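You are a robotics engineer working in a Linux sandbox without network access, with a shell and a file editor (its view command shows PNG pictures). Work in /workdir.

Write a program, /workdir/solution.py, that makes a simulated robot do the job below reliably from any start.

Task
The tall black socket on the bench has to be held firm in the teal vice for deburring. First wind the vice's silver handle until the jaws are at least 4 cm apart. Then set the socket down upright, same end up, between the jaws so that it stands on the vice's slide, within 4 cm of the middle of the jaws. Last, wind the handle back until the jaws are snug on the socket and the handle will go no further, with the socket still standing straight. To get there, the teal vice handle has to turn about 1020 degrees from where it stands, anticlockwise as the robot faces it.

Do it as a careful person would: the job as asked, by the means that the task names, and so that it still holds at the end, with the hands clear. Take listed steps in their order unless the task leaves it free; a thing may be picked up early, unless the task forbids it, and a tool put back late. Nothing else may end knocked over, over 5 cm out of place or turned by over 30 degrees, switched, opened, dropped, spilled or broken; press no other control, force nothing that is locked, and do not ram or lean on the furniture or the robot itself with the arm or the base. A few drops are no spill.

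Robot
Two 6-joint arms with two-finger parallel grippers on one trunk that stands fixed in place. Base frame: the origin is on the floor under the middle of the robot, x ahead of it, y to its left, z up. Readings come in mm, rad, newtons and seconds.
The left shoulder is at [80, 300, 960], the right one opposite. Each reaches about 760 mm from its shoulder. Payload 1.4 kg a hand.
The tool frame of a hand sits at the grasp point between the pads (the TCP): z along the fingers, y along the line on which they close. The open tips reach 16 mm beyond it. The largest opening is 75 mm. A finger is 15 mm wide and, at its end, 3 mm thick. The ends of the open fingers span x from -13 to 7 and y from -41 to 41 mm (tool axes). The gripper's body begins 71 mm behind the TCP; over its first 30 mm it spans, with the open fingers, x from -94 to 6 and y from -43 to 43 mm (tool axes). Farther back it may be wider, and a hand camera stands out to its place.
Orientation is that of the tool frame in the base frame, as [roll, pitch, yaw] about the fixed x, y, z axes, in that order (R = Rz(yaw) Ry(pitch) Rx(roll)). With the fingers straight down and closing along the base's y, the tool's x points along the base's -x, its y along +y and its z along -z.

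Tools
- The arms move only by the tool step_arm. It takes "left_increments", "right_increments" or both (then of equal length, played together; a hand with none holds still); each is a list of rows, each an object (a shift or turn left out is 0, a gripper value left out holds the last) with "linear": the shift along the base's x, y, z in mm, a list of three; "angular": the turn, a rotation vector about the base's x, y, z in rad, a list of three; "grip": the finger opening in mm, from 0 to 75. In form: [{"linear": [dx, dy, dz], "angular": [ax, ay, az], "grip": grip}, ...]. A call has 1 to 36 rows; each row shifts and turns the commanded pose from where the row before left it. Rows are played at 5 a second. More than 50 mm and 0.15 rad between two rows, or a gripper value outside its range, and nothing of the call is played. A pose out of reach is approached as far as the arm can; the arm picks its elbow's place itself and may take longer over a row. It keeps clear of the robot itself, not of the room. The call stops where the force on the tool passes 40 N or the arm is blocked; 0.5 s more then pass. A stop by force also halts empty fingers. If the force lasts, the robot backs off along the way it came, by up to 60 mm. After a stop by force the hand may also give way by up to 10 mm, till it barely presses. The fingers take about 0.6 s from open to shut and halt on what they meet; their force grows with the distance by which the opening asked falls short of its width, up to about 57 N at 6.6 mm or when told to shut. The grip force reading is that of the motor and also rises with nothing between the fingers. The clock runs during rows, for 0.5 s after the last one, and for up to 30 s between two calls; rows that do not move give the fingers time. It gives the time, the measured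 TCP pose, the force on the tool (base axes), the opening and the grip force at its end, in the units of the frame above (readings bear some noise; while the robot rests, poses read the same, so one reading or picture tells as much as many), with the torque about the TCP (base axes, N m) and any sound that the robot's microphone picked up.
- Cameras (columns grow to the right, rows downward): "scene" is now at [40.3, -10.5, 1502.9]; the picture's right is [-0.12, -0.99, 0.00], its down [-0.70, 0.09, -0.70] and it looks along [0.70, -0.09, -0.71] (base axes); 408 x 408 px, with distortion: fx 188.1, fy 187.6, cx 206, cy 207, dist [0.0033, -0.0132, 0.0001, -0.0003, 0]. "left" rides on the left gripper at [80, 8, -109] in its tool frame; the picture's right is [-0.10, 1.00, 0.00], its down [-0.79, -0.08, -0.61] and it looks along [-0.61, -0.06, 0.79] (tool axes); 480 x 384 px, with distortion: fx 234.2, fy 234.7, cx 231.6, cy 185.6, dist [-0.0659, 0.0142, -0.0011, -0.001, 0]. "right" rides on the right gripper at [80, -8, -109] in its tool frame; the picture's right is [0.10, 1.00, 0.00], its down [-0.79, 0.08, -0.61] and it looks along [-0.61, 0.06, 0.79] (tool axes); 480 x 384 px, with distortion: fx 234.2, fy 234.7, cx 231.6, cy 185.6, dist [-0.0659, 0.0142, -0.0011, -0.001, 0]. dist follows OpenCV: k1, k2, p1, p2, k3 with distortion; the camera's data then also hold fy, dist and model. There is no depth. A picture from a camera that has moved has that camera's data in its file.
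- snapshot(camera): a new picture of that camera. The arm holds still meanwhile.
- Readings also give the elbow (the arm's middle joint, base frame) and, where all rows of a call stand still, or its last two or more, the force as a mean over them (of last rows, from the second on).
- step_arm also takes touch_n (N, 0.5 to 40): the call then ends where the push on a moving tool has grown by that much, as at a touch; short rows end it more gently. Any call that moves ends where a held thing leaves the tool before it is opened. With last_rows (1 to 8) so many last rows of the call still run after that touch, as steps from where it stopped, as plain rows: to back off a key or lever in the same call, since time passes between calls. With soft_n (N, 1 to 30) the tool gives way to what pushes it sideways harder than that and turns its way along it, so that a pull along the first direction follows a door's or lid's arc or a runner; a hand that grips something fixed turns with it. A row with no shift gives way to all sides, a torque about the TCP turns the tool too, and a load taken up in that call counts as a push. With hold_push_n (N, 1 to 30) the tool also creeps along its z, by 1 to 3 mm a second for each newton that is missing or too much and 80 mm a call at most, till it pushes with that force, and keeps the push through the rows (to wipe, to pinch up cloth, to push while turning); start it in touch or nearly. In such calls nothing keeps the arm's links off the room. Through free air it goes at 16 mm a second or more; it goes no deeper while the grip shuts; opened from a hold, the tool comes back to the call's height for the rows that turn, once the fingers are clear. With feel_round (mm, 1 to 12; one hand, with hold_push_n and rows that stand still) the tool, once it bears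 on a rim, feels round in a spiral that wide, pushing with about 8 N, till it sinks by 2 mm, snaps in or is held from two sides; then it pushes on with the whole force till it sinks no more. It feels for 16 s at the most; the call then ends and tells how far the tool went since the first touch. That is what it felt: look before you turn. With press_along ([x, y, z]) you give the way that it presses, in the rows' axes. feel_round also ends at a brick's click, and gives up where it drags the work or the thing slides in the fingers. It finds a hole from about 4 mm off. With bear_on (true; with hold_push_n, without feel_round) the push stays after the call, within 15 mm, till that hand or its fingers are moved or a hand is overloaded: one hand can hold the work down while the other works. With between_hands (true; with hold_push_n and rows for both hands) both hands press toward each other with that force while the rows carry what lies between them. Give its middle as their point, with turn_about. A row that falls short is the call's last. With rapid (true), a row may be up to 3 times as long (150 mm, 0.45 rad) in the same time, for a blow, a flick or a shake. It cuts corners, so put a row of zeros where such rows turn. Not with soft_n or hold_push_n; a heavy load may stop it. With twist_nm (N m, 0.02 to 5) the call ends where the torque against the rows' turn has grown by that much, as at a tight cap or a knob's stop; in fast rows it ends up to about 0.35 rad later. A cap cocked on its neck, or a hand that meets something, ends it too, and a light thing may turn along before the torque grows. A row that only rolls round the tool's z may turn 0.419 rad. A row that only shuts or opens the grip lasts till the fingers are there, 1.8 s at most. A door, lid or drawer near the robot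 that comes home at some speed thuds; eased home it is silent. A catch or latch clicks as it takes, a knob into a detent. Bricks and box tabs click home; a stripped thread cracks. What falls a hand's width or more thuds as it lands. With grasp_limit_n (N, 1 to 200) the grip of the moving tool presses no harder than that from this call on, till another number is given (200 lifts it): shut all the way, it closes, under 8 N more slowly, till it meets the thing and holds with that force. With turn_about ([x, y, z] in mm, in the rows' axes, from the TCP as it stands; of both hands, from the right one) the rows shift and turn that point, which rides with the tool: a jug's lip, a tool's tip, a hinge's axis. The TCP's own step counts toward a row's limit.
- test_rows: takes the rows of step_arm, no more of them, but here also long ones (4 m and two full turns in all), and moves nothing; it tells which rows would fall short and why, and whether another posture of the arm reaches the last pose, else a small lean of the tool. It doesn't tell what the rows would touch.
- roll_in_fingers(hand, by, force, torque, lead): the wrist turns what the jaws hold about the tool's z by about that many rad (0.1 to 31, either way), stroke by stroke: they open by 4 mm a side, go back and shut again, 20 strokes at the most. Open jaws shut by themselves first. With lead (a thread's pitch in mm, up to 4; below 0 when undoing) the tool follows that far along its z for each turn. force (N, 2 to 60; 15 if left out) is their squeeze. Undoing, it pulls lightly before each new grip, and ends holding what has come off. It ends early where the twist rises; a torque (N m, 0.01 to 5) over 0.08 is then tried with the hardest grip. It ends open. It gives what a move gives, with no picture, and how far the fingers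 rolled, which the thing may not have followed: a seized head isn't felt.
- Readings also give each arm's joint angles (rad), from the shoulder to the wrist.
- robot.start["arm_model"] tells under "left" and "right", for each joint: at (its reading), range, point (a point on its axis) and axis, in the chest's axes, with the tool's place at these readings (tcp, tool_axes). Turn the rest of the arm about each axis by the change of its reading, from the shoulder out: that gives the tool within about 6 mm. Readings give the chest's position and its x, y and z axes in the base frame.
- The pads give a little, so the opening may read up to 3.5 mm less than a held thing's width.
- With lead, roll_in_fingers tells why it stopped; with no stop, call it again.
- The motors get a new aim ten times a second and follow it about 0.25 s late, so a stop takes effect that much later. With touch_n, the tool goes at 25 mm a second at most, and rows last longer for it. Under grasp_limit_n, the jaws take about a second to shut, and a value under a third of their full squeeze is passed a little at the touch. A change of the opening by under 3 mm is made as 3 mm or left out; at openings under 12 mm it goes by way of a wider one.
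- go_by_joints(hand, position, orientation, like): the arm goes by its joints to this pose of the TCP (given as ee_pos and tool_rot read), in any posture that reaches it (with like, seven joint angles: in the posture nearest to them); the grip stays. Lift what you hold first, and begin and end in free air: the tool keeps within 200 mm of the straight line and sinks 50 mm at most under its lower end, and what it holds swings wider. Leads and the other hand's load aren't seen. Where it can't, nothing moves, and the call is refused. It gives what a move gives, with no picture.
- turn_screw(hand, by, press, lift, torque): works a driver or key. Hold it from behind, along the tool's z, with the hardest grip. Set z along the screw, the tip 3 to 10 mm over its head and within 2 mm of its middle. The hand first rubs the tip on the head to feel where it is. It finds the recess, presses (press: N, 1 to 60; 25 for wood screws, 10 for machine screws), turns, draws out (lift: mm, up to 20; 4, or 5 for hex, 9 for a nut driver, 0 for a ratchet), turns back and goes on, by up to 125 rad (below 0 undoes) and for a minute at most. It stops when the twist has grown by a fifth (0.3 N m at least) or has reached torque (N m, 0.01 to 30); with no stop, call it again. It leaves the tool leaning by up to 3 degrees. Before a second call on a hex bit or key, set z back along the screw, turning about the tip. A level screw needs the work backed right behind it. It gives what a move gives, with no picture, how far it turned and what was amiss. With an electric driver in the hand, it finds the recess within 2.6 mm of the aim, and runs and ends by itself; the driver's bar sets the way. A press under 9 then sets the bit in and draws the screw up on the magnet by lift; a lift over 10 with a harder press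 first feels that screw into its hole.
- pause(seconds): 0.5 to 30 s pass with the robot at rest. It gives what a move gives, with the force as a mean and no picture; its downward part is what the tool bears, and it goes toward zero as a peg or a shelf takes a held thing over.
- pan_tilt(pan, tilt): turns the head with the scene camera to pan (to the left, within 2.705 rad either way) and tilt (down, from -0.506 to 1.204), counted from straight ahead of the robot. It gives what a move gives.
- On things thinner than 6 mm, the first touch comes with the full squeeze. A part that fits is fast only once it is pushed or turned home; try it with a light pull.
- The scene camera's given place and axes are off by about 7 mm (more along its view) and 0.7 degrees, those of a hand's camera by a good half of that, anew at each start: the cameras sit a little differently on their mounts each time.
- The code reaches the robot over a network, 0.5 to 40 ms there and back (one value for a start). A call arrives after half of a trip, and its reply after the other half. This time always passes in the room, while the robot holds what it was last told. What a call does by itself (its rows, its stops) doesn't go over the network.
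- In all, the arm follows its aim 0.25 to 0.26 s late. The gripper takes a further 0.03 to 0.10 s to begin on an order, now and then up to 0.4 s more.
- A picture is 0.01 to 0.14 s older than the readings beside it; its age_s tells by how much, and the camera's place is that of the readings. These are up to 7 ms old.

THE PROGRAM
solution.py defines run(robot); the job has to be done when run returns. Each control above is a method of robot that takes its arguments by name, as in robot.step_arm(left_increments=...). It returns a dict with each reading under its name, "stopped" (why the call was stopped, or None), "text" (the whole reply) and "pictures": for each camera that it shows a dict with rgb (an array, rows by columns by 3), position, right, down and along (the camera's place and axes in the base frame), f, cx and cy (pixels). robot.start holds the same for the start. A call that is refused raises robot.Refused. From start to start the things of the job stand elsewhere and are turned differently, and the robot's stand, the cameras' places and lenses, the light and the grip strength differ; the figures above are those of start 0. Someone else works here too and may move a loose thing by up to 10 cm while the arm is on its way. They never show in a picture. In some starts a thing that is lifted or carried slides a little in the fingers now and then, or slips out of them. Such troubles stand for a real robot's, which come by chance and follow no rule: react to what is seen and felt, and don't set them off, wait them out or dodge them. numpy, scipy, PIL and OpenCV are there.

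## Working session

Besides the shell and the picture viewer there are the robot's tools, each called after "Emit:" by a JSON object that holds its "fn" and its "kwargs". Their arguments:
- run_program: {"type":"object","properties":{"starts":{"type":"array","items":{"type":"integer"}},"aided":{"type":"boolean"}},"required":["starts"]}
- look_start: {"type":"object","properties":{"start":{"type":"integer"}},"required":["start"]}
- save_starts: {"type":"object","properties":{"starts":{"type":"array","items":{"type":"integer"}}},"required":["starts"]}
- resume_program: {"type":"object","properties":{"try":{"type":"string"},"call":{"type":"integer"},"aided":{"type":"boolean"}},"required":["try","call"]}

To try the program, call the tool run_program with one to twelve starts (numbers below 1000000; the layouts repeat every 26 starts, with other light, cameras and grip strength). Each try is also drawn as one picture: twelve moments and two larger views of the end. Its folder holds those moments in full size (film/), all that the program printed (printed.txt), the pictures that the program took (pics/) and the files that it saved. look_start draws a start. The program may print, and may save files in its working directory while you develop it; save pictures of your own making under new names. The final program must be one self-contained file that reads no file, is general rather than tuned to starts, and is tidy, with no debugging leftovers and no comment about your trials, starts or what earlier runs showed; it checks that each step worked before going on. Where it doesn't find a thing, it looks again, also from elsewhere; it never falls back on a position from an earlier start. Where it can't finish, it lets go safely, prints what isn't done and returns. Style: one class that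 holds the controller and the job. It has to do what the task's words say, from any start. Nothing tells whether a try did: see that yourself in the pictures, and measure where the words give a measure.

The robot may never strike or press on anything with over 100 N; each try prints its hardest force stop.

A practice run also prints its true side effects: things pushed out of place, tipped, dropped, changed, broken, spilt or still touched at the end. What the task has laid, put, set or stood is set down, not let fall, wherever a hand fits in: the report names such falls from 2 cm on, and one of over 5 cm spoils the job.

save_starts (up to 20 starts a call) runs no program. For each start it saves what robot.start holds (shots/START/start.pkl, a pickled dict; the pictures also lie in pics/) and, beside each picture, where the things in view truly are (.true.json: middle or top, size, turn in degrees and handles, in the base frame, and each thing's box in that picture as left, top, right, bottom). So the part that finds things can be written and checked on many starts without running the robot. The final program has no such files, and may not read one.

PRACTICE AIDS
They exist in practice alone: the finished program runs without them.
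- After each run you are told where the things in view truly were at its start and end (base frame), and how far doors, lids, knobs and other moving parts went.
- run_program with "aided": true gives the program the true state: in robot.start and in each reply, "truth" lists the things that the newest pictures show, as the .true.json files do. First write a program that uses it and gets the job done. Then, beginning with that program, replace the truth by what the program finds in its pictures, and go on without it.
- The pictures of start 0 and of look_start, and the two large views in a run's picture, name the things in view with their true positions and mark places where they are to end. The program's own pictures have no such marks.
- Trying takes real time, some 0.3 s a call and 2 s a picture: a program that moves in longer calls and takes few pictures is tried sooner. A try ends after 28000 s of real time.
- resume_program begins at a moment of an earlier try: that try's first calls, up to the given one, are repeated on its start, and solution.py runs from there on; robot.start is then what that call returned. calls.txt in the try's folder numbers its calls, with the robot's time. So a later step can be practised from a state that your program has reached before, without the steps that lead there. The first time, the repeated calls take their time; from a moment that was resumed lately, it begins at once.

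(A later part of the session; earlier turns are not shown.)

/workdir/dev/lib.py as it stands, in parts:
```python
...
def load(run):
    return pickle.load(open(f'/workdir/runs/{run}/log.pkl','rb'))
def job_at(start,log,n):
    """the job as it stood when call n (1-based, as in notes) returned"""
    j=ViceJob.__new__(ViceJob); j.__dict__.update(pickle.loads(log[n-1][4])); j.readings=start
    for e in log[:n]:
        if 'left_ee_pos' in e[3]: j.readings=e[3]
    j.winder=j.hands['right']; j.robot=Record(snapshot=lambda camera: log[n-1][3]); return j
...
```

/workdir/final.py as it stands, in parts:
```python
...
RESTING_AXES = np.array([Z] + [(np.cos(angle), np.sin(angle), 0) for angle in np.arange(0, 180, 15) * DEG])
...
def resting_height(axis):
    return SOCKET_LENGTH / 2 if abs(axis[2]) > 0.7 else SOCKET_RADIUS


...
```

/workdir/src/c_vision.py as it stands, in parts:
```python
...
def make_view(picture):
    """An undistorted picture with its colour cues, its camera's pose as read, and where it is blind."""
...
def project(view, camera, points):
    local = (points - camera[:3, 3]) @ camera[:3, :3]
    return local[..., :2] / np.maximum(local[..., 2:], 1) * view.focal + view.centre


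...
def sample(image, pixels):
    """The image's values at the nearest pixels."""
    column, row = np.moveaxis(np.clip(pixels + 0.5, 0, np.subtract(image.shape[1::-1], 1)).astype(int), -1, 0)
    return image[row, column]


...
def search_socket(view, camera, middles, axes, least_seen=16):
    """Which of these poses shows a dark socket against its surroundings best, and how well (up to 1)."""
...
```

```bash
cd /workdir && sed -n 295,408p src/d_job.py
```

```text
        return np.arctan2(way[1], way[0])

    def slot_heading(self, hand):
        """The heading for the vice's slot, slanted enough for the camera to pass beside the handle."""
        return -hand.sign * max(-hand.sign * self.heading(hand, self.slot()), 20 * DEG)

    def grasp_pose(self, hand, middle, pitch):
        """The tool's pose with the pads on the top of an upright socket."""
        heading = self.heading(hand, middle)
        rise = SOCKET_LENGTH / 2 - GRIP_LENGTH + 7 / np.cos(pitch) + 4 * np.tan(pitch)
        return make_pose(middle + turn(Z * heading) @ (-4, 0, rise), hand_axes(heading, pitch))

    def ease(self, hand, shapes, poses, opening=None, least=LEAST_ELBOW):
        """How far the elbow stays bent at the last of these poses; 0 if out of reach or too near the vice or bench.

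        Where their opening is given, the fingers too have to keep off the vice.
        """
        for pose in poses:
            if clearance(shapes, apply(pose, hand.body)) < 7:
                return 0.0
            if opening and any(clearance(shapes[:-1], apply(pose, finger_outline(opening, side))) < 4
                               for side in (1, -1)):
                return 0.0
        joints, miss = arm_joints(hand.arm, self.as_read(hand, poses[-1]), REACHING)
        return min(joints[2], EASY_ELBOW) * (miss < 0.5 and joints[2] > least)

    def best_pitch(self, hand, *middles):
        """How easily, and at what pitch, a hand holds the socket at all these places; below 0 if it cannot."""
        shapes, choices = self.shapes(), [(-1.0, 0.0)]
        for pitch in np.arange(6, 34, 3) * DEG:
            ease = min(self.ease(hand, shapes, [self.grasp_pose(hand, middle, pitch)]) for middle in middles)
            if ease:
                choices.append((ease - abs(pitch - 24 * DEG) / 2, pitch))
        return max(choices)

    def plan(self, middle):
        """Which hand takes the socket, at what pitch, and to which spot on the bench if not into the vice."""
        def onward(hand, source):
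            ease, pitch = self.best_pitch(hand, self.slot() + ENTRY_LIFT * Z, source)
            return ease - 0.1 * (hand.sign * source[1] < 0), pitch

        plans = [(*onward(hand, middle), hand, None) for hand in self.hands.values()]
        if max(plan[0] for plan in plans) < EASY_ELBOW - 0.35:
            for inward, aside in product((40, 60), (-185, -160, -140)):
                spot = np.array([self.bench_edge + inward, aside, SOCKET_LENGTH / 2])
                then = max(onward(hand, spot)[0] for hand in self.hands.values())
                for hand in self.hands.values():
                    ease, pitch = self.best_pitch(hand, middle, spot)
                    plans.append((min(ease, then) - 0.25 + then / 10, pitch, hand, spot))
        ease, pitch, hand, spot = max(plans, key=lambda plan: plan[0])
        if ease < 0:
            raise RuntimeError("the socket is out of reach")
        return hand, pitch, spot

    def socket_view(self, hand):
        """A hand camera's view without the bench's red edge, which outshines the socket's outline, and its pose."""
        view = self.hand_view(hand)
        view.blind |= cv2.dilate(red_pixels(view).astype(np.uint8), np.ones((11, 11)))
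        return view, self.tool(hand) @ hand.mount

    def follow_held(self, hand, view):
        """Measures how the socket sits in the fingers, and hides it from the view."""
        held = hand.held
        axes = np.array([turn(Y * angle) @ held.axis for angle in np.arange(-12, 13, 2) * DEG])
        tops = held.middle + np.outer(SOCKET_LENGTH / 2 + np.arange(-14, 5), held.axis)
        middles = (tops[:, None] - axes * SOCKET_LENGTH / 2).reshape(-1, 3)
        found = search_socket(view, hand.mount, middles, np.tile(axes, (len(tops), 1)), least_seen=12)
        fit = fit_socket(view, hand.mount, found.middle, found.axis, [2, 0.5, 2, 0.01, 0.02, 0.01])
        if found.merit > 0.55 and fit.share > 0.7:
            held.middle, held.axis = fit.middle, fit.axis
        blind_to(view, hand.mount, socket_outline(held.middle, held.axis, hand.mount[:3, 3]))

    def holds_socket(self, hand):
        return abs(self.width(hand) - 2 * SOCKET_RADIUS + 1.5) < 3.5

    def grip_socket(self, hand, socket):
        """Shuts the fingers on the socket and takes up its weight; tells whether it is held."""
        to_tool, opening = np.linalg.inv(self.tool(hand)), min(self.width(hand), 75)
        top = apply(to_tool, socket.middle + socket.axis * SOCKET_LENGTH / 2) * (1, 0, 1)
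        axis = unit(to_tool[:3, :3] @ socket.axis * (1, 0, 1))
        self.set_grip(hand, 0)
        if not self.holds_socket(hand):
            self.set_grip(hand, opening)
            return False
        hand.held = Record(middle=top - axis * SOCKET_LENGTH / 2, axis=axis, source=socket.middle)
        return self.press(hand, self.tool(hand), load=SOCKET_WEIGHT)

    def pick(self, hand, middle, pitch):
        """Closes in on the standing socket, look by look, grips it and lifts it; tells whether it is held."""
        def short_of(back):
            pose = self.grasp_pose(hand, middle, pitch)
            return shifted(pose, back * (0.3 * Z - turn(Z * self.heading(hand, middle)) @ X))

        self.move(hand, short_of((middle[0] - CLEAR_X) / np.cos(self.heading(hand, middle))), short_of(85), grip=75)
        for back, doubt in ((35, 32), (0, 14), (0, 10), (0, 10), (0, 10), (None, 10)):
            socket = locate_socket(*self.socket_view(hand), middle, doubt)
            if not socket:
                return False
            middle = socket.middle
            miss = turn(-Z * self.heading(hand, middle)) @ (short_of(0) - self.tool(hand))[:3, 3]
            if np.all(np.abs(miss) < (2.5, 2, 2)) or back is None:
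                break
            if not self.move(hand, short_of(back), step=12):
                return False
        return self.grip_socket(hand, socket) and self.carry(hand, middle + 25 * Z, step=8)

    def carry_pose(self, hand, middle, heading=None):
        """The tool's pose with the held socket upright at this place."""
        axis = hand.held.axis
        axes = hand_axes(self.heading(hand, middle) if heading is None else heading, np.arctan2(-axis[2], -axis[0]))
        axes = turn(np.cross(axes @ axis, Z)) @ axes
        return make_pose(middle - axes @ hand.held.middle, axes)

    def held_at(self, hand):
```

```bash
cd /workdir && cat src/c_vision.py
```

```text
# ---------------------------------------------------------------- pictures

def make_view(picture):
    """An undistorted picture with its colour cues, its camera's pose as read, and where it is blind."""
    focal, centre = np.array([picture["f"], picture["fy"]]), np.array([picture["cx"], picture["cy"]])
    matrix = np.vstack([np.c_[np.diag(focal), centre], Z])
    rgb = cv2.undistort(picture["rgb"], matrix, np.array(picture["dist"], float)).astype(np.float32)
    rgb = cv2.GaussianBlur(rgb, (0, 0), 0.6)
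    soft = cv2.GaussianBlur(rgb, (0, 0), 0.8) + 12
    axes = Rotation.from_matrix(np.array([picture["right"], picture["down"], picture["along"]]).T).as_matrix()
    return Record(rgb=rgb, light=np.log(rgb.mean(2) + 8), focal=focal, centre=centre,
                  teal=np.log((0.7 * soft[..., 1] + 0.3 * soft[..., 2]) / soft[..., 0]),
                  pose=make_pose(picture["position"], axes),
                  blind=np.pad(np.zeros(np.subtract(rgb.shape[:2], 8), np.uint8), 4, constant_values=1))


def project(view, camera, points):
    local = (points - camera[:3, 3]) @ camera[:3, :3]
    return local[..., :2] / np.maximum(local[..., 2:], 1) * view.focal + view.centre


def pixel_rays(view, camera, pixels):
    return np.c_[(pixels - view.centre) / view.focal, np.ones(len(pixels))] @ camera[:3, :3].T


def sample(image, pixels):
    """The image's values at the nearest pixels."""
    column, row = np.moveaxis(np.clip(pixels + 0.5, 0, np.subtract(image.shape[1::-1], 1)).astype(int), -1, 0)
    return image[row, column]


def normals_of(pixels, ahead):
    return unit(ahead - pixels)[..., ::-1] * (1, -1)


def find_edges(view, pixels, normals, reach, rise=None, cue=None):
    """How far along its normal each pixel's edge lies, and how clear that edge is (0 to 1).

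    Where rise is not 0, only an edge at which the cue changes that way counts.
    """
    steps = np.arange(-reach - 2, reach + 2.01, 0.25)
    lines = (pixels[:, None] + steps[:, None] * normals[:, None]).astype(np.float32)
    colours = cv2.remap(view.rgb, lines, None, cv2.INTER_LINEAR, borderMode=cv2.BORDER_REPLICATE)
    contrast = np.linalg.norm(colours[:, 11:-5] - colours[:, 5:-11], axis=2)
    steps = steps[8:-8]
    merit = np.sqrt(contrast) * np.exp(-(steps / reach) ** 2 / 2)
    if cue is not None:
        values = cv2.remap(cue, lines, None, cv2.INTER_LINEAR, borderMode=cv2.BORDER_REPLICATE)
        agrees = np.clip((values[:, 16:] - values[:, :-16]) * rise[:, None] / 0.2, 0.02, 1)
        merit *= np.where(rise[:, None] != 0, agrees, 1)
    contrast *= np.abs(steps - steps[merit.argmax(1), None]) < 1.6
    crest = np.maximum(contrast - 0.7 * contrast.max(1, keepdims=True), 0) + 1e-9
    return (crest * steps).sum(1) / crest.sum(1), np.clip(merit.max(1) / 4, 0, 1)


def fit_edges(place, targets, normals, weights, values, spread, reach):
    """The values for which place(values) lies on the edges found; spread holds them near zero."""
    def misses(guess):
        return ((place(guess) - targets) * normals).sum(1)

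    for _ in range(8):
        miss = misses(values)
        slopes = np.array([misses(values + step) - miss for step in np.diag(spread) / 100]) * 100
        excess = 1 + (4 * miss * weights / reach) ** 2
        pulls = slopes * weights ** 2 / (np.sqrt(excess) if reach > 5 else excess)
        values = values - spread * np.linalg.solve(pulls @ slopes.T + np.eye(len(values)) / 2,
                                                   pulls @ miss + values / spread / 2)
    return values, np.abs(misses(values))


def finger_outline(opening, side):
    return (FINGER + Y * opening / 2) * (1, side, 1)


def fit_mount(view, mount, opening):
    """The camera's true pose in the tool frame, from the fingers' outline, and the share that fits."""
    fingers = [finger_outline(opening, side) for side in (1, -1)]
    starts, runs = np.vstack([f[:-1] for f in fingers]), np.vstack([np.diff(f, axis=0) for f in fingers])
    points = np.vstack([starts + runs * part for part in (0.17, 0.5, 0.83)])
    normals = normals_of(project(view, mount, points), project(view, mount, points + np.tile(runs, (3, 1)) / 100))
    shifts = np.array(list(product(range(-10, 11), range(-10, 11), range(-18, 19, 3)))) @ mount[:3, :3].T
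    pixels = project(view, mount, points - shifts[:, None])
    contrast = np.abs(sample(view.light, pixels + 1.5 * normals) - sample(view.light, pixels - 1.5 * normals))
    shift = shifts[np.minimum(contrast, 0.3).sum(1).argmax()]

    def place(values):
        return project(view, mount, points - values)

    for reach in (4, 3, 2):
        offsets, weights = find_edges(view, place(shift), normals, reach)
        shift, misses = fit_edges(place, place(shift) + offsets[:, None] * normals, normals, weights,
                                  shift, np.full(3, 10.0), reach)
    return shifted(mount, shift), np.mean((misses < 0.7) & (weights > 0.4))


def blind_to(view, camera, points):
    """Marks the part of the picture that is taken up by the convex body with these points."""
    hull = cv2.convexHull(project(view, camera, points).round().astype(np.int32))
    cv2.fillConvexPoly(view.blind, hull, 1)
    cv2.polylines(view.blind, [hull], True, 1, 6)


def blind_to_gripper(view, mount, opening):
    for side in (1, -1):
        finger = finger_outline(opening, side)
        base = np.array([(7, opening / 2 + 29, -60), (-60, opening / 2 + 29, -70)]) * (1, side, 1)
        blind_to(view, mount, finger[3:11])
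        blind_to(view, mount, np.vstack([finger[:4], finger[10:], base]))
    view.blind[int(project(view, mount, np.array([-45.0, 0.0, -48.0]))[1]) - 4:] = 1


def kinds_at(view, camera, solids, pixels):
    depths = ray_depths(solids, camera[:3, 3], pixel_rays(view, camera, pixels))
    return np.where(np.isfinite(depths.min(0)), np.array([body.kind for body in solids])[depths.argmin(0)], "")


def vice_edges(view, camera, solids):
    """Points on the vice's edges that this camera can see, with the way that teal changes across them."""
    eye, parts = camera[:3, 3], []
    for number, body in enumerate(solids):
        if body.kind in ("handle", "bench"):
            continue
        facing = np.einsum("ekj,ej->ek", body.normals, eye - body.edges[:, 0]) > 0
        sharp = (body.normals[:, 0] * body.normals[:, 1]).sum(1) < 0.7
        for start, end in body.edges[(facing[:, 0] != facing[:, 1]) | (facing.all(1) & sharp)]:
            count = int(min(np.linalg.norm(np.subtract(*project(view, camera, np.array([start, end])))) / 3, 50)) + 1
            points = start + np.outer((np.arange(count) + 0.5) / count, end - start)
            parts.append(np.c_[points, points + unit(end - start), np.full(count, number)])
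    points, ahead, numbers = np.split(np.vstack(parts), [3, 6], axis=1)
    numbers = numbers[:, 0].astype(int)
    pixels = project(view, camera, points)
    normals = normals_of(pixels, project(view, camera, ahead))
    before, beyond = (kinds_at(view, camera, solids, pixels + side * normals) for side in (-1.5, 1.5))
    seen = ((ray_depths(solids, eye, points - eye).min(0) > 0.995) & ((points - eye) @ camera[:3, 2] > 20)
            & (sample(view.blind, pixels) == 0) & ((before != beyond) | (numbers == 0))
            & (before != "handle") & (beyond != "handle"))
    return Record(points=points[seen], pixels=pixels[seen], normals=normals[seen],
                  rise=((beyond == "teal") * 1.0 - (before == "teal"))[seen],
                  moves=np.array([body.moves for body in solids])[numbers[seen]],
                  trust=np.array([1.0 if body.kind == "teal" else 0.5 for body in solids])[numbers[seen]])


def teal_map(view):
    """From -1 where the picture is surely not teal to 1 where it is; 0 where it is blind or glare hides the colour."""
    cast = np.clip(np.median(view.teal[view.light > np.median(view.light)]), -0.1, 0.1)
    least = np.clip((view.rgb[..., 1] - 200) / 40, -1, 0)
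    return (np.clip((view.teal - cast / 2 - 0.17) / 0.08, least, 1) * (view.blind == 0)).astype(np.float32)


def red_pixels(view):
    """Where the picture shows the bench's red edge."""
    return view.rgb[..., 0] + 10 > 1.7 * (view.rgb[..., 1:].max(2) + 10)


def match_teal(view, camera, solids, reach, step):
    """The turn, scale and shift in the picture that lay the vice's teal parts best on its teal pixels."""
    teal = teal_map(view)[::step, ::step]
    grid = np.indices(teal.shape)[::-1].reshape(2, -1).T * step
    drawn = (kinds_at(view, camera, solids, grid) == "teal").reshape(teal.shape).astype(np.float32)
    if not drawn.any():
        return np.eye(2, 3)
    pattern = 2 * drawn - cv2.dilate(drawn, np.ones((9, 9)))
    middle, matches = tuple(np.argwhere(drawn).mean(0)[::-1]), []
    for degrees, scale in product((0, -3, 3, -6, 6), (1, 0.94, 1.06, 0.88, 1.13)):
        warp = cv2.getRotationMatrix2D(middle, degrees, scale)
        fits = cv2.matchTemplate(np.pad(teal, reach // step), cv2.warpAffine(pattern, warp, teal.shape[::-1]),
                                 cv2.TM_CCORR)
        _, best, _, corner = cv2.minMaxLoc(fits)
        warp[:, 2] = (warp[:, 2] + corner - reach // step) * step
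        matches.append((best / scale, warp))
    return max(matches, key=lambda match: match[0])[1]


def fit_vice(view, camera, gap, shapes, spread, search=0, step=2):
    """Fits the camera's pose in the vice frame and the jaws' gap, starting from these.

    shapes(gap) gives the solids; spread is how far position, orientation and gap may be off;
    search is how many pixels round the expected place the vice is looked for first.
    """
    def place(values):
        return project(view, shifted(camera, values[:3], values[3:6]),
                       edges.points - np.outer(edges.moves, X) * (values[6] - fitted[6]))

    fitted, share = np.zeros(7), 0.0
    for reach in ((0,) if search else ()) + (7, 5, 3, 2, 2):
        edges = vice_edges(view, shifted(camera, fitted[:3], fitted[3:6]), shapes(gap + fitted[6]))
        if len(edges.points) < 20:
            return Record(camera=camera, gap=gap, share=0.0)
        if reach:
            reach = reach * step / 2 + (step < 2)
            offsets, weights = find_edges(view, edges.pixels, edges.normals, reach, edges.rise, view.teal)
        else:
            warp = match_teal(view, camera, shapes(gap), search, step)
            offsets = ((edges.pixels @ warp[:, :2].T + warp[:, 2] - edges.pixels) * edges.normals).sum(1)
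            weights, reach = np.full(len(offsets), 0.1), 20
        fitted, misses = fit_edges(place, edges.pixels + offsets[:, None] * edges.normals, edges.normals,
                                   weights * edges.trust, fitted, np.asarray(spread, float), reach)
        share = np.average((misses < 1) & (weights > 0.3), weights=edges.trust)
    return Record(camera=shifted(camera, fitted[:3], fitted[3:6]), gap=gap + fitted[6], share=share)


def fit_bar(view, camera, gap, angles):
    """Which of these angles the handle's bar has, and by how much it shows more clearly than at any other (0 to 1)."""
    spots = np.r_[np.arange(-60, -17, 3), np.arange(18, 61, 3)][:, None]
    along = np.array([bar_direction(angle) for angle in angles])[:, None]
    points = (BAR_X - gap) * X + SCREW_HEIGHT * Z + spots * along
    aside = unit(np.cross(along, points - camera[:3, 3]))
    pixels = project(view, camera, points + np.array([-7.5, -2.5, 0, 2.5, 7.5])[:, None, None, None] * aside)
    colours = np.log(sample(view.rgb, pixels) + 12)
    contrast = np.minimum(*(np.linalg.norm(colours[1:4] - colours[side], axis=-1).mean(0) for side in (0, 4)))
    seen = sample(view.blind, pixels).max(0) == 0
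    merit = (np.minimum(contrast, 0.6) / 0.6 * seen).sum(1) / np.maximum(seen.sum(1), 12)
    best = merit.argmax()
    crest = np.maximum(merit - 0.8 * merit[best], 1e-9) * (np.abs(angles - angles[best]) < 12 * DEG)
    others = np.abs(np.sin(angles - angles[best])) > 0.35
    return np.average(angles, weights=crest), merit[best] - merit[others].max()


def socket_edges(view, camera, middles, axes):
    """The outline's pixels, their outward normals and which of them are not hidden."""
    eye = camera[:3, 3]
    pixels = project(view, camera, socket_outline(middles, axes, eye))
    normals = normals_of(pixels, project(view, camera, socket_outline(middles, axes, eye, 0.01)))
    normals *= np.sign(((pixels - pixels.mean(-2, keepdims=True)) * normals).sum(-1, keepdims=True))
    return pixels, normals, sample(view.blind, pixels) == 0


def search_socket(view, camera, middles, axes, least_seen=16):
    """Which of these poses shows a dark socket against its surroundings best, and how well (up to 1)."""
    axes = np.broadcast_to(axes, middles.shape)
    depth = (middles - camera[:3, 3]) @ camera[:3, 2]
    core = project(view, camera, middles[:, None] + axes[:, None] * np.array([-30, 0, 20, 34])[:, None])
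    dark = sample(view.light - cv2.blur(view.light, (71, 71)), core) < -0.15
    likely = np.flatnonzero((depth > 60) & (dark & (sample(view.blind, core) == 0)).any(1))
    if not len(likely):
        return Record(middle=middles[0], axis=axes[0], merit=0.0)
    merits = []
    for some in np.array_split(likely, len(likely) // 2000 + 1):
        pixels, normals, seen = socket_edges(view, camera, middles[some], axes[some])
        normals *= np.maximum(2.5 * view.focal[0] / depth[some], 1.3)[:, None, None]
        inner, outer = sample(view.light, pixels - normals), sample(view.light, pixels + normals)
        body = np.sort(np.where(seen, inner, np.inf), axis=1)[np.arange(len(some)), seen.sum(1) // 3]
        marks = np.clip((outer - inner) / 0.35, -1, 1) - np.clip(inner - body[:, None] - 0.35, 0, 0.5)
        merits.append((marks * seen).sum(1) / np.maximum(seen.sum(1), least_seen))
    merits = np.concatenate(merits)
    best = likely[merits.argmax()]
    return Record(middle=middles[best], axis=axes[best], merit=merits.max())


def fit_socket(view, camera, middle, axis, spread):
    """Refines the socket's middle and axis; spread is how far each may be off."""
    def pose(values):
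        return middle + values[:3], turn(values[3:]) @ axis

    def place(values):
        return project(view, camera, socket_outline(*pose(values), camera[:3, 3]))[seen]

    fitted, share = np.zeros(6), 0.0
    size = SOCKET_RADIUS * view.focal[0] / np.linalg.norm(middle - camera[:3, 3])
    for reach in np.clip(size * np.array([0.25, 0.15, 0.1, 0.05]), 1.5, 7).round():
        pixels, normals, seen = socket_edges(view, camera, *pose(fitted))
        if seen.sum() < 5:
            return Record(middle=middle, axis=axis, share=0.0)
        pixels, normals = pixels[seen], normals[seen]
        offsets, weights = find_edges(view, pixels, normals, reach, np.ones(len(pixels)), view.light)
        fitted, misses = fit_edges(place, pixels + (offsets[:, None] + BLUR) * normals, normals, weights,
                                   fitted, np.asarray(spread, float), reach)
        share = np.mean((misses < 1) & (weights > 0.3))
    return Record(middle=pose(fitted)[0], axis=pose(fitted)[1], share=share)


def sharp_edges(view):
    """For each of 8 directions, how clearly a sharp edge, not a soft shadow's, crosses it at each pixel (0 to 1)."""
    detail = cv2.GaussianBlur(view.light, (0, 0), 0.6) - cv2.GaussianBlur(view.light, (0, 0), 3)
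    angles = np.arange(8) * np.pi / 8
    across = np.abs(np.dstack(np.gradient(detail)) @ np.array([np.sin(angles), np.cos(angles)]))
    return np.clip((across - np.roll(across, 4, axis=2)) / 0.035, 0, 1).astype(np.float32)


def trace_socket(view, camera, middle, axis, doubt, swing):
    """The socket's pose whose outline runs best along sharp edges, up to doubt mm and swing rad off this one."""
    random, sharp, spread = np.random.default_rng(0), sharp_edges(view), np.array([doubt, doubt, 12, swing])
    guesses = random.uniform(-1, 1, (8000, 4)) * spread
    for reach, scatter in ((7, 3.0), (5, 2.0), (3, 1.0), (3, 0.5), (1, 0.0)):
        middles, axes = middle + guesses[:, :3], Rotation.from_rotvec(np.outer(guesses[:, 3], Z)).apply(axis)
        pixels, normals, seen = socket_edges(view, camera, middles, axes)
        ways = np.round(np.arctan2(normals[..., 1:], normals[..., :1]) * 8 / np.pi).astype(int) % 8
        marks = np.take_along_axis(sample(cv2.dilate(sharp, np.ones((reach, reach))), pixels), ways, -1)[..., 0]
        merits = (marks * seen).sum(1) / np.maximum(seen.sum(1), 18)
        best = np.argsort(((guesses / spread) ** 2).sum(1) / 50 - merits)[:60]
        steps = random.normal(size=(3000, 4)) * scatter * (1, 1, 1, 0.03)
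        guesses = np.clip(np.repeat(guesses[best], 50, axis=0) + steps, -spread, spread)
    return Record(middle=middles[best[0]], axis=axes[best[0]], merit=merits[best[0]])


def locate_socket(view, camera, middle, doubt):
    """The standing socket within doubt mm of this place, or None."""
    found = trace_socket(view, camera, middle, Z, 2 * doubt, 0.01)
    if found.merit < 0.75 or np.abs(found.middle - middle).max() > doubt + 8:
        return None
    ray = unit(found.middle - camera[:3, 3])
    fit = max((fit_socket(view, camera, found.middle + farther * ray + higher * Z, Z, [8] * 3 + [0.03] * 3)
               for farther, higher in product((0, -8, 8), (0, -4, 4))), key=lambda one: one.share)
    return fit if fit.share > 0.63 else None


def top_sign(view, camera, socket):
    """Above 0 where the socket's axis seems to point to its open end, below 0 where it does not.

    The open end shows a dark hole within a lighter rim, and the label sits nearer the closed end.
    """
    def light_at(radii, angles, heights):
        points = np.stack(np.broadcast_arrays(radii * np.cos(angles), radii * np.sin(angles), heights), axis=-1)
        return sample(view.light, project(view, camera, apply(frame, points)))

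    frame = socket_frame(socket.middle, socket.axis, camera[:3, 3] - socket.middle)
    heights = np.arange(-22, 23)
    side = light_at(SOCKET_RADIUS, np.arange(-60, 61, 5)[:, None] * DEG, heights)
    label = -(np.maximum(side - np.median(side, axis=1, keepdims=True) - 0.3, 0) @ np.sign(heights)).mean()
    eye = apply(np.linalg.inv(frame), camera[:3, 3])
    near, hole = np.sign(eye[2]), 0.0
    if near * eye[2] - SOCKET_LENGTH / 2 > 0.35 * eye[0]:
        face = light_at(np.array([3, 6, 9, 14, 15.5])[:, None], np.arange(0, 360, 10) * DEG, near * SOCKET_LENGTH / 2)
        hole = np.clip((np.median(face[3:].max(0)) - np.median(face[:3]) - 0.22) / 0.15, -1, 2)
    return np.clip(label, -2, 2) + near * hole


def shows_in_jaws(view, camera, gap):
    """Whether a dark band as wide as the socket stands out just above the jaws, near their middle."""
    points = np.array(list(product([-gap / 2 - 10], range(-56, 57, 2), JAW_TOP + np.array([1.5, 3, 4.5]))))
    light = sample(view.light, project(view, camera, points)).reshape(-1, 3).mean(1)
    runs = np.lib.stride_tricks.sliding_window_view(light, 31)
    left, core, right = (np.median(runs[:, part], axis=1) for part in (slice(0, 5), slice(9, 22), slice(26, 31)))
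    return np.max(np.minimum(left, right) - core) > 0.5


def find_vice(view):
    """The vice as a camera that looks down on it shows it: its frame, its gap and the bench's edge."""
    teal = cv2.dilate((teal_map(view) > 0).astype(np.uint8), np.ones((21, 21)))
    _, _, stats, centres = cv2.connectedComponentsWithStats(teal)
    patches, fits = centres[1 + np.argsort(-stats[1:, cv2.CC_STAT_AREA])[:3]], []
    for distance, ray in product((850, 720, 1000), unit(pixel_rays(view, view.pose, patches))):
        fits.append(fit_vice(view, make_pose((-20, 0, 105) - distance * ray, view.pose[:3, :3]),
                             WIDE_GAP - OPENING_TURN * GAP_PER_RAD, vice_solids,
                             [100, 100, 100, 0.002, 0.002, 0.05, 0.3], search=24, step=1))
        if fits[-1].share > 0.68:
            break
    fit = max(fits, key=lambda one: one.share, default=None)
    if not fit or fit.share < 0.58:
        return None
    origin = apply(view.pose @ np.linalg.inv(fit.camera), np.zeros(3))
    rays = pixel_rays(view, view.pose, np.argwhere(red_pixels(view))[:, ::-1])
    x, y, _ = (view.pose[:3, 3] - origin + rays * (origin[2] - view.pose[2, 3]) / rays[:, 2:]).T
    strips = [(np.abs(y - middle) < 8) & (np.abs(x + 150) < 150) for middle in range(-400, 151, 15)]
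    rim = np.array([(y[strip].mean(), x[strip].max()) for strip in strips if strip.sum() > 5])
    if len(rim) < 10:
        return None
    slope, edge = theilslopes(rim[:, 1], rim[:, 0], method="joint")[:2]
    return Record(frame=make_pose(origin, turn(-Z * np.arctan(slope))), gap=fit.gap, bench_edge=edge)
```

```bash
cd /workdir && cat src/a_head.py; cat dev/w7.py; cat dev/n2.sh; dev/n2.sh 043_start1067 85 120 | cut -c1-200
```

```text
"""Clamp the tall black socket in the teal bench vice.

The vice is found with the head camera. From then on every approach is corrected from a
hand camera's picture, into which a solid model of the vice or of the socket is fitted.

Lengths are in mm and poses are 4 x 4 matrices. The vice frame has its origin on the bench
under the middle of the fixed jaw's face, x pointing away from the handle and z up.
"""
from itertools import product
from types import SimpleNamespace as Record

import cv2
import numpy as np
from scipy.spatial import ConvexHull
from scipy.spatial.transform import Rotation
from scipy.stats import theilslopes

X, Y, Z = np.eye(3)
DEG = np.pi / 180
SIDES = {"left": 1, "right": -1}

# The vice and the socket.
JAW_TOP, JAW_HALF_WIDTH, SLIDE_TOP = 164.5, 60.0, 97.0
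SCREW_HEIGHT, BAR_X = 75.0, -83.5
GAP_PER_RAD = 6.0 / (2 * np.pi)
OPENING_TURN, WIDE_GAP = 1020 * DEG, 47.0
SOCKET_RADIUS, SOCKET_LENGTH, SOCKET_WEIGHT = 17.4, 75.0, 3.0
RESTING_AXES = np.array([Z] + [(np.cos(angle), np.sin(angle), 0) for angle in np.arange(0, 180, 15) * DEG])

# The arms: the six joints that move, their lag from friction (rad) and their give (rad per N m).
JOINTS = [0, 1, 3, 4, 5, 6]
FRICTION = np.array([2.0, 12.5, 7.5, 8.5, 6.0, 4.0]) / 1000
GIVE = np.array([0.0135, 0.0135, 0.013, 0.095, 0.095, 0.095])
LEAST_ELBOW, EASY_ELBOW = 0.55, 1.05
ROLL_AXIS = np.array([-44.0, 0.0, 0.0])
PARKING = np.array([[0.0, -0.55, 2.0, 1.15, 1.57, 0.0], [-0.5, -0.55, 2.0, 1.15, 1.57, 0.0]])
REACHING = np.array([0.0, 0.8, 1.3, 0.0, 1.57, 0.0])

# Working the handle and gripping the socket.
STAND_OFF, BAR_OPENING, WIDEST_ROLL, TIGHT_LAG = 40.0, 40.0, 105 * DEG, 7 * DEG
GRIP_LENGTH, ENTRY_LIFT, LYING_OPENING = 17.0, 12.0, 48.0
CLEAR_X = -230.0

# A finger as its camera sees it, in the tool frame, with y counted from the pad.
FINGER = np.array([(7, 21.7, -44), (7, 17.5, -34), (7, 13.3, -24), (7, 8.85, -14), (7, 6.05, -4),
                   (7, 4.5, 6), (7, 2.5, 16), (7, 0, 16), (-4, 0, 17.2), (-15, 0, 4.8),
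                   (-30, 0, -18), (-45, 0, -41), (-60, 0, -51)]) - (0.3, 0.3, 2.1)

# Pixels by which a dark thing's outline lies inside its true one.
BLUR = 0.3
exec(open('dev/lib.py').read())
ims=[]
for a in sys.argv[1:]:
    run,n=a.split(':'); start,log=load(run); n=int(n); c=log[n-1][2]['camera']
    im=Image.fromarray(make_view(log[n-1][3]['pictures'][c]).rgb.astype(np.uint8))
    if c=='scene':
        v=make_view(log[n-1][3]['pictures'][c]); p=project(v,v.pose,origin(start)+(-33,-150,40)).astype(int); im=im.crop((p[0]-70,p[1]-45,p[0]+70,p[1]+45)).resize((420,270),Image.BICUBIC)
    else: im=im.rotate(180).crop((30,114,450,384))
    ImageDraw.Draw(im).text((3,3),a,fill='yellow'); ims.append(im)
sheet(ims,3)
#!/bin/bash
# n2.sh run from to [width]: short notes
awk -v a=$2 -v b=$3 '$1>=a && $1<=b' /workdir/runs/$1/notes.txt | grep -v "fit_vice\|fit_bar\|/park\|overview" | sed -E "s/(load|close|open)_vice\///; s/miss\[[^]]*\]\[[^]]*\] //; s/\/?(socket_view\/)?(hand|scene)_view snapshot \{'camera': '([a-z]+)'\}/ PIC/; s/ +/ /g; s/\[ /[/g; s/ H[0-9]+//; s/raise_socket/rs/" | cut -c1-${4:-130}
 85 find_socket PIC S[-33. -220. 37.] t0
 85 find_socket [-31.9 -220. 37.5] yaw 0 up 90 m0.97 s0.00
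 85 plan right 24 [-64.9 -140. 37.5]
 87 plan right 24 [-64.9 -140. 37.5]
 88 fetch/pick/move r t188 at[-119.2 -240.1 92.8] el1.79 w74.5 S[-33. -220. 37.] t0
 89 fetch/pick PIC S[-33. -220. 37.] t0
 89 trace_socket [-30.8 -218.9 39.1] yaw 0 up 90 m0.95 s0.00
 89 locate_socket [-29.8 -218.9 39.2] yaw 77 up 89 m0.00 s0.81
 90 fetch/pick/move r t191 at[-68.2 -227.8 80.8] el1.50 w74.5 S[-33. -220. 37.] t0
 91 fetch/pick PIC S[-33. -220. 37.] t0
 91 trace_socket [-28.1 -218.2 40. ] yaw 0 up 90 m1.00 s0.00
 91 locate_socket [-29.9 -218.6 40.2] yaw 75 up 89 m0.00 s0.78
 92 fetch/pick/move r t193 at[-34.1 -220.5 70.7] el1.28 w74.5 S[-33. -220. 37.] t0
 93 fetch/pick PIC S[-33. -220. 37.] t0
 93 trace_socket [-28.1 -218. 41. ] yaw 0 up 90 m0.99 s0.00
 93 locate_socket [-30. -218.6 40.9] yaw 117 up 89 m0.00 s0.78
 94 fetch/pick/grip_socket/set_grip r t195 at[-34.3 -220.1 70.8] el1.27 w33.2 S[-33. -220. 38.] t0
 95 fetch/pick/grip_socket/press r t197 at[-33.9 -220. 72.8] el1.26 w33.2 S[-33. -220. 38.] t1
 96 fetch/pick/carry/move r t198 at[-34.8 -220.9 90.7] el1.23 w33.2 S[-35. -220. 55.] t1
 97 fetch/stand_on_bench/carry_to/carry/move r t200 at[-69.6 -141. 90.5] el1.31 w33.2 S[-70. -141. 54.] t1
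 98 fetch/stand_on_bench PIC S[-70. -141. 54.] t1
 98 follow_held [25.5 0. 16.1] 24
 99 fetch/stand_on_bench/carry/move r t201 at[-67.6 -140.9 87.2] el1.34 w33.2 S[-67. -139. 53.] t1
100 fetch/stand_on_bench/set_down/let_go/press r t204 at[-68.3 -141.1 71.8] el1.36 w33.2 S[-68. -139. 38.] t0
101 fetch/stand_on_bench/set_down/let_go/press r t205 at[-68.8 -141.6 70.4] el1.36 w33.2 S[-68. -139. 38.] t0
102 fetch/stand_on_bench/set_down/let_go/set_grip r t208 at[-69.2 -140.7 71.2] el1.36 w39.2 S[-68. -139. 37.] t0
103 fetch/stand_on_bench/set_down/let_go/set_grip r t209 at[-69.2 -140.9 71.2] el1.36 w44.3 S[-68. -139. 37.] t0
104 fetch/stand_on_bench/set_down/move r t211 at[-74. -144.1 99.1] el1.34 w44.3 S[-68. -139. 37.] t0
105 fetch/stand_on_bench/set_down/withdraw/move r t213 at[-228.7 -201.6 101.8] el2.22 w44.3 S[-68. -139. 37.] t0
107 find_socket PIC S[-68. -139. 37.] t0
108 find_socket PIC S[-68. -139. 37.] t0
108 find_socket None
111 stands_in_vice/move r t225 at[-165. -60.1 215.5] el1.07 w75.1 S[-68. -139. 37.] t0
112 stands_in_vice/look_at_vice PIC S[-68. -139. 37.] t0
112 shows_in_jaws False
113 stands_in_vice/move r t227 at[-165.9 -28.9 215.5] el0.65 w75.1 S[-68. -139. 37.] t0
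114 stands_in_vice/look_at_vice PIC S[-68. -139. 37.] t0
114 shows_in_jaws False
115 park/withdraw/move r t229 at[-229.2 -39.1 217.9] el1.18 w75.1 S[-68. -139. 37.] t0
116 park r t234 at[-506.4 -466.9 201.2] el1.99 w75.1 S[-68. -139. 37.] t0
```

```bash
cd /workdir && export OMP_NUM_THREADS=1 && python3 dev/w7.py 043_start1067:85 043_start1067:107 043_start1067:108 043_start1067:89 043_start1067:93 043_start1067:112 && ls -la m1.png
```

```text
-rw-r--r-- 1 agent agent 575594 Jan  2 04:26 m1.png
```

View /workdir/m1.png

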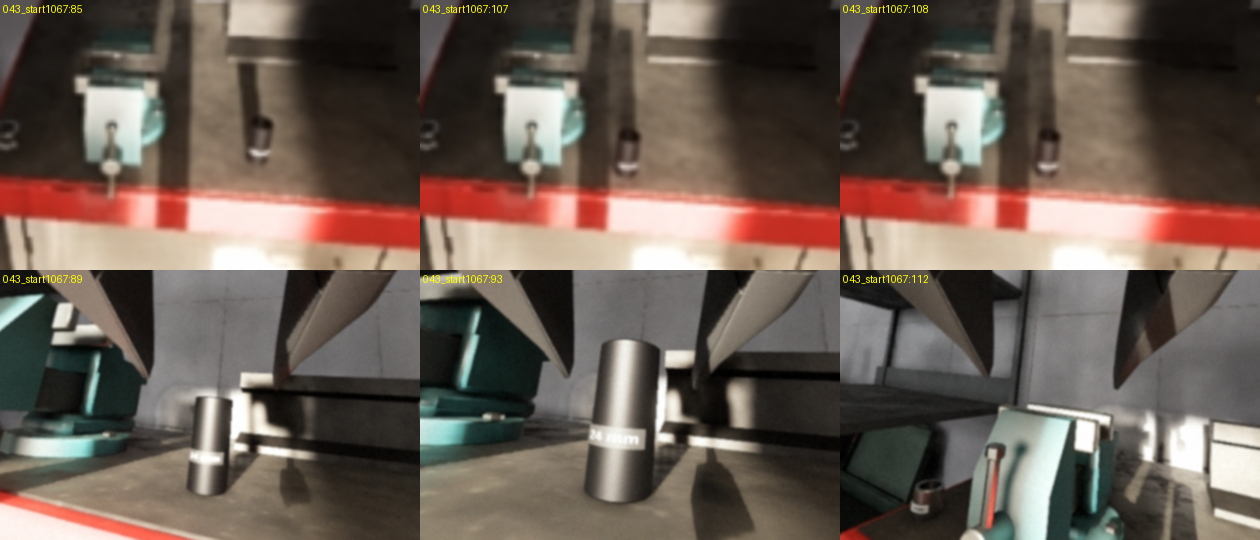

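```bash
cd /workdir && cat dev/w13.py; sed -n 1,60p dev/lib.py
```

```text
exec(open('dev/lib.py').read())
import os
from multiprocessing import Pool
cv2.setNumThreads(1)
def cases():
    C=[]; seen=set()
    for r in pickle.load(open('dev/scenes.pkl','rb')):
        if r.n in seen or r.hidden: continue
        seen.add(r.n)
        if r.bench>55 or r.face>160 or int(r.n)%8==0: C.append(Record(name=r.n,pic=r.pic,frame=r.found.frame,edge=r.found.bench_edge,true=np.array([-33,-220,37.5]),tilt=0,arms=True))
    for p in sorted(glob.glob('runs/02[1-3]*/log.pkl')+glob.glob('runs/03*/log.pkl')):
        run=p.split('/')[1]; start,log=load(run); had=[]
        for n,(name,tag,k,r,st) in enumerate(log,1):
            if name=='snapshot' and 'find_socket' in tag and thing(r,'impact socket'):
                S=thing(r,'impact socket'); t=np.array(S['centre'])-origin(start)
                if t[2]<0 or any(np.linalg.norm(t-h)<3 for h in had): continue
                had.append(t); s=pickle.loads(st)
                C.append(Record(name=f'{run}:{n}',pic=r['pictures']['scene'],frame=s['frame'],edge=s['bench_edge'],true=t,tilt=S['tilt'],arms=False))
    return C
def one(c):
    j=ViceJob.__new__(ViceJob); j.hands={}; j.frame=c.frame; j.bench_edge=c.edge
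    def sv():
        v=make_view(c.pic)
        if c.arms:   # the arms are not parked in start pictures: hide all but the bench near the socket
            m=np.ones_like(v.blind); P=project(v,np.linalg.inv(c.frame)@v.pose,np.array(list(product((-120,200),(-300,-100),(0,80))),float))
            cv2.fillConvexPoly(m,cv2.convexHull(P.round().astype(np.int32)),0); v.blind|=m
        return v
    j.scene_view=sv; return j.find_socket()
if __name__=='__main__':
    if not os.path.exists('dev/finds.pkl') or 'new' in sys.argv: pickle.dump(cases(),open('dev/finds.pkl','wb'))
    C=pickle.load(open('dev/finds.pkl','rb')); R=Pool(2).map(one,C); bad=0; M=[]
    for c,r in zip(C,R):
        ok=r is not None and np.linalg.norm((r.middle-c.true)[:2])<20 and (r.axis[2]>0.7)==(c.tilt<45 or c.tilt>135); bad+=not ok
        if ok: M.append(r.merit)
        if not ok or r.merit<0.72: print('ok ' if ok else 'BAD',c.name,c.true.round(),c.tilt,r and (r.middle.round(),r.axis.round(1),round(float(r.merit),2)))
    print(len(C),'bad',bad,np.percentile(M,[0,5,50]))
import sys,pickle,json,glob,time
from PIL import Image,ImageDraw
exec(''.join(open(f'/workdir/src/{n}.py').read() for n in('a_head','b_geometry','c_vision')))
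np.set_printoptions(precision=2,suppress=True,linewidth=170)
def rpy(a): return Rotation.from_euler('xyz',a).as_matrix()
def toolpose(r,h): return make_pose(r[h+'_ee_pos'],rpy(r[h+'_tool_rot']))
def draw(v,pts=(),s=1,box=None,flip=True,text=''):
    a=(255*(v.rgb/255)**.65); a[v.blind>0]*=[.7,.7,1]; im=Image.fromarray(a.astype(np.uint8)); box=box or (0,0,*im.size)
    im=im.crop(box); im=im.resize((im.size[0]*s,im.size[1]*s),Image.BICUBIC); D=ImageDraw.Draw(im)
    for P,c in pts:
        for p in P: x,y=(p-box[:2]+.5)*s; D.rectangle((x-.5,y-.5,x+.5,y+.5),fill=c)
    if flip: im=im.rotate(180)
    ImageDraw.Draw(im).text((3,3),text,fill='yellow'); return im
def sheet(ims,cols,name='m1.png'):
    w=max(i.size[0] for i in ims); h=max(i.size[1] for i in ims)
    W=Image.new('RGB',(w*cols,h*((len(ims)+cols-1)//cols)))
    for i,im in enumerate(ims): W.paste(im,((i%cols)*w,(i//cols)*h))
    W.save(name)
def thing(r,n):
    t=[t for t in r.get('truth',[]) if t['name']==n]; return t[0] if t else None
def looks(run):
    start,log=pickle.load(open(f'/workdir/runs/{run}/log.pkl','rb')); last=start; mounts={}
    H=thing(start,'teal vice handle'); O=np.array([H['pivot'][0]+110,H['pivot'][1],840.]); ang=1620
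    for h in SIDES:
        v=make_view(start['pictures'][h]); nom=np.linalg.inv(toolpose(start,h))@v.pose
        mounts[h]=fit_mount(v,nom,start[h+'_grip_width'])[0]
    S=thing(start,'impact socket')
    for i,(name,tag,k,r,cmd) in enumerate(log):
        if 'left_ee_pos' in r: last=r
        if thing(r,'teal vice handle'): ang=thing(r,'teal vice handle')['now']
        S=thing(r,'impact socket') or S
        if name=='snapshot':
            c=k['camera']; v=make_view(r['pictures'][c]); cam=v.pose
            if c!='scene':
                cam=toolpose(last,c)@mounts[c]; blind_to_gripper(v,mounts[c],last[c+'_grip_width'])
            yield Record(i=i,tag=tag,c=c,view=v,camera=shifted(cam,-O),O=O,ang=ang,gap=ang/60,last=last,mount=mounts.get(c),S=np.array(S['centre'])-O,tilt=S['tilt'],
                         tool=shifted(toolpose(last,c),-O) if c!='scene' else None)
exec(open('/workdir/src/d_job.py').read())
def load(run):
    return pickle.load(open(f'/workdir/runs/{run}/log.pkl','rb'))
def job_at(start,log,n):
    """the job as it stood when call n (1-based, as in notes) returned"""
    j=ViceJob.__new__(ViceJob); j.__dict__.update(pickle.loads(log[n-1][4])); j.readings=start
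    for e in log[:n]:
        if 'left_ee_pos' in e[3]: j.readings=e[3]
    j.winder=j.hands['right']; j.robot=Record(snapshot=lambda camera: log[n-1][3]); return j
def origin(start):
    H=thing(start,'teal vice handle'); return np.array([H['pivot'][0]+110,H['pivot'][1],840.])
def relook(run,side):
    """(n, tag, joints, true tool pose in base frame, load, share, job)"""
    start,log=load(run); O=origin(start); out=[]
    for n,(name,tag,k,r,st) in enumerate(log,1):
        if name=='snapshot' and k['camera']==side and 'look_at_vice' in tag:
            j=job_at(start,log,n); h=j.hands[side]; H=thing(r,'teal vice handle')
            f=j.look_at_vice(h,12 if h.located else 25) if 'insert' not in tag else j.look_at_vice(h,6)
            if f: out.append(Record(n=n,tag=tag,q=j.joints(h),T=shifted(j.tool(h),O),load=h.load,share=f.share,h=h,j=j,read=j.read_pose(h),drive=h.drive))
    return out
```

```bash
cd /workdir && export OMP_NUM_THREADS=1 && cat > dev/w20.py <<'E'
exec(open('dev/lib.py').read())
start,log=load('043_start1067')
for n in (85,107,108):
    j=job_at(start,log,n)
    spots = np.array([(x, y, 0) for x in np.arange(j.bench_edge + 5, 200, 4) for y in np.arange(-460, 200, 4) if abs(y) > 40 and np.hypot(x - 39, y) > 90])
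    view=make_view(log[n-1][3]['pictures']['scene'])
    view.light = cv2.morphologyEx(view.light, cv2.MORPH_OPEN, np.ones((7, 7)))
    camera = np.linalg.inv(j.frame) @ view.pose
    bench = np.median(sample(view.light, project(view, camera, spots)))
    shade = view.light - np.maximum(bench, cv2.blur(view.light, (31, 31)))
    for thr in (-0.25,-0.15,-0.05):
        finds=[]
        for axis in RESTING_AXES:
            middles = spots + resting_height(axis) * Z
            cores = project(view, camera, middles[:, None] + np.outer(range(-20, 30, 10), axis))
            black = np.median(sample(shade, cores), axis=1) < thr
            if black.any(): finds.append(search_socket(view, camera, middles[black], axis))
        finds.sort(key=lambda f:-f.merit)
        print(n,thr,[(f.middle.round(),f.axis.round(1),round(float(f.merit),2)) for f in finds[:3]])
E
python3 dev/w20.py
```

```text
85 -0.25 [(array([ -32., -220.,   38.]), array([0., 0., 1.]), 0.97), (array([ -12., -224.,   17.]), array([-1. ,  0.3,  0. ]), 0.95), (array([ 124., -224.,   17.]), array([1., 0., 0.]), 0.93)]
85 -0.15 [(array([ -32., -220.,   38.]), array([0., 0., 1.]), 0.97), (array([ -12., -224.,   17.]), array([-1. ,  0.3,  0. ]), 0.95), (array([ 124., -224.,   17.]), array([1., 0., 0.]), 0.93)]
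85 -0.05 [(array([ -32., -220.,   38.]), array([0., 0., 1.]), 0.97), (array([ -12., -224.,   17.]), array([-1. ,  0.3,  0. ]), 0.95), (array([ 124., -224.,   17.]), array([1., 0., 0.]), 0.93)]
107 -0.25 [(array([  12., -116.,   17.]), array([0., 1., 0.]), 0.61), (array([  28., -144.,   17.]), array([1., 0., 0.]), 0.61), (array([-80., -84.,  17.]), array([1. , 0.3, 0. ]), 0.59)]
107 -0.15 [(array([ -64., -140.,   38.]), array([0., 0., 1.]), 0.72), (array([ -48., -140.,   17.]), array([1., 0., 0.]), 0.66), (array([ -48., -140.,   17.]), array([-1. ,  0.3,  0. ]), 0.66)]
107 -0.05 [(array([ -64., -140.,   38.]), array([0., 0., 1.]), 0.72), (array([ -48., -140.,   17.]), array([1., 0., 0.]), 0.66), (array([ -48., -140.,   17.]), array([-1. ,  0.3,  0. ]), 0.66)]
108 -0.25 [(array([  12., -116.,   17.]), array([0., 1., 0.]), 0.61), (array([  28., -144.,   17.]), array([1., 0., 0.]), 0.61), (array([-72., -84.,  17.]), array([1. , 0.3, 0. ]), 0.59)]
108 -0.15 [(array([ -64., -140.,   38.]), array([0., 0., 1.]), 0.7), (array([ -48., -140.,   17.]), array([-1. ,  0.3,  0. ]), 0.65), (array([ -48., -140.,   17.]), array([1., 0., 0.]), 0.64)]
108 -0.05 [(array([ -64., -140.,   38.]), array([0., 0., 1.]), 0.7), (array([ -48., -140.,   17.]), array([-1. ,  0.3,  0. ]), 0.65), (array([ -48., -140.,   17.]), array([1., 0., 0.]), 0.64)]
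```

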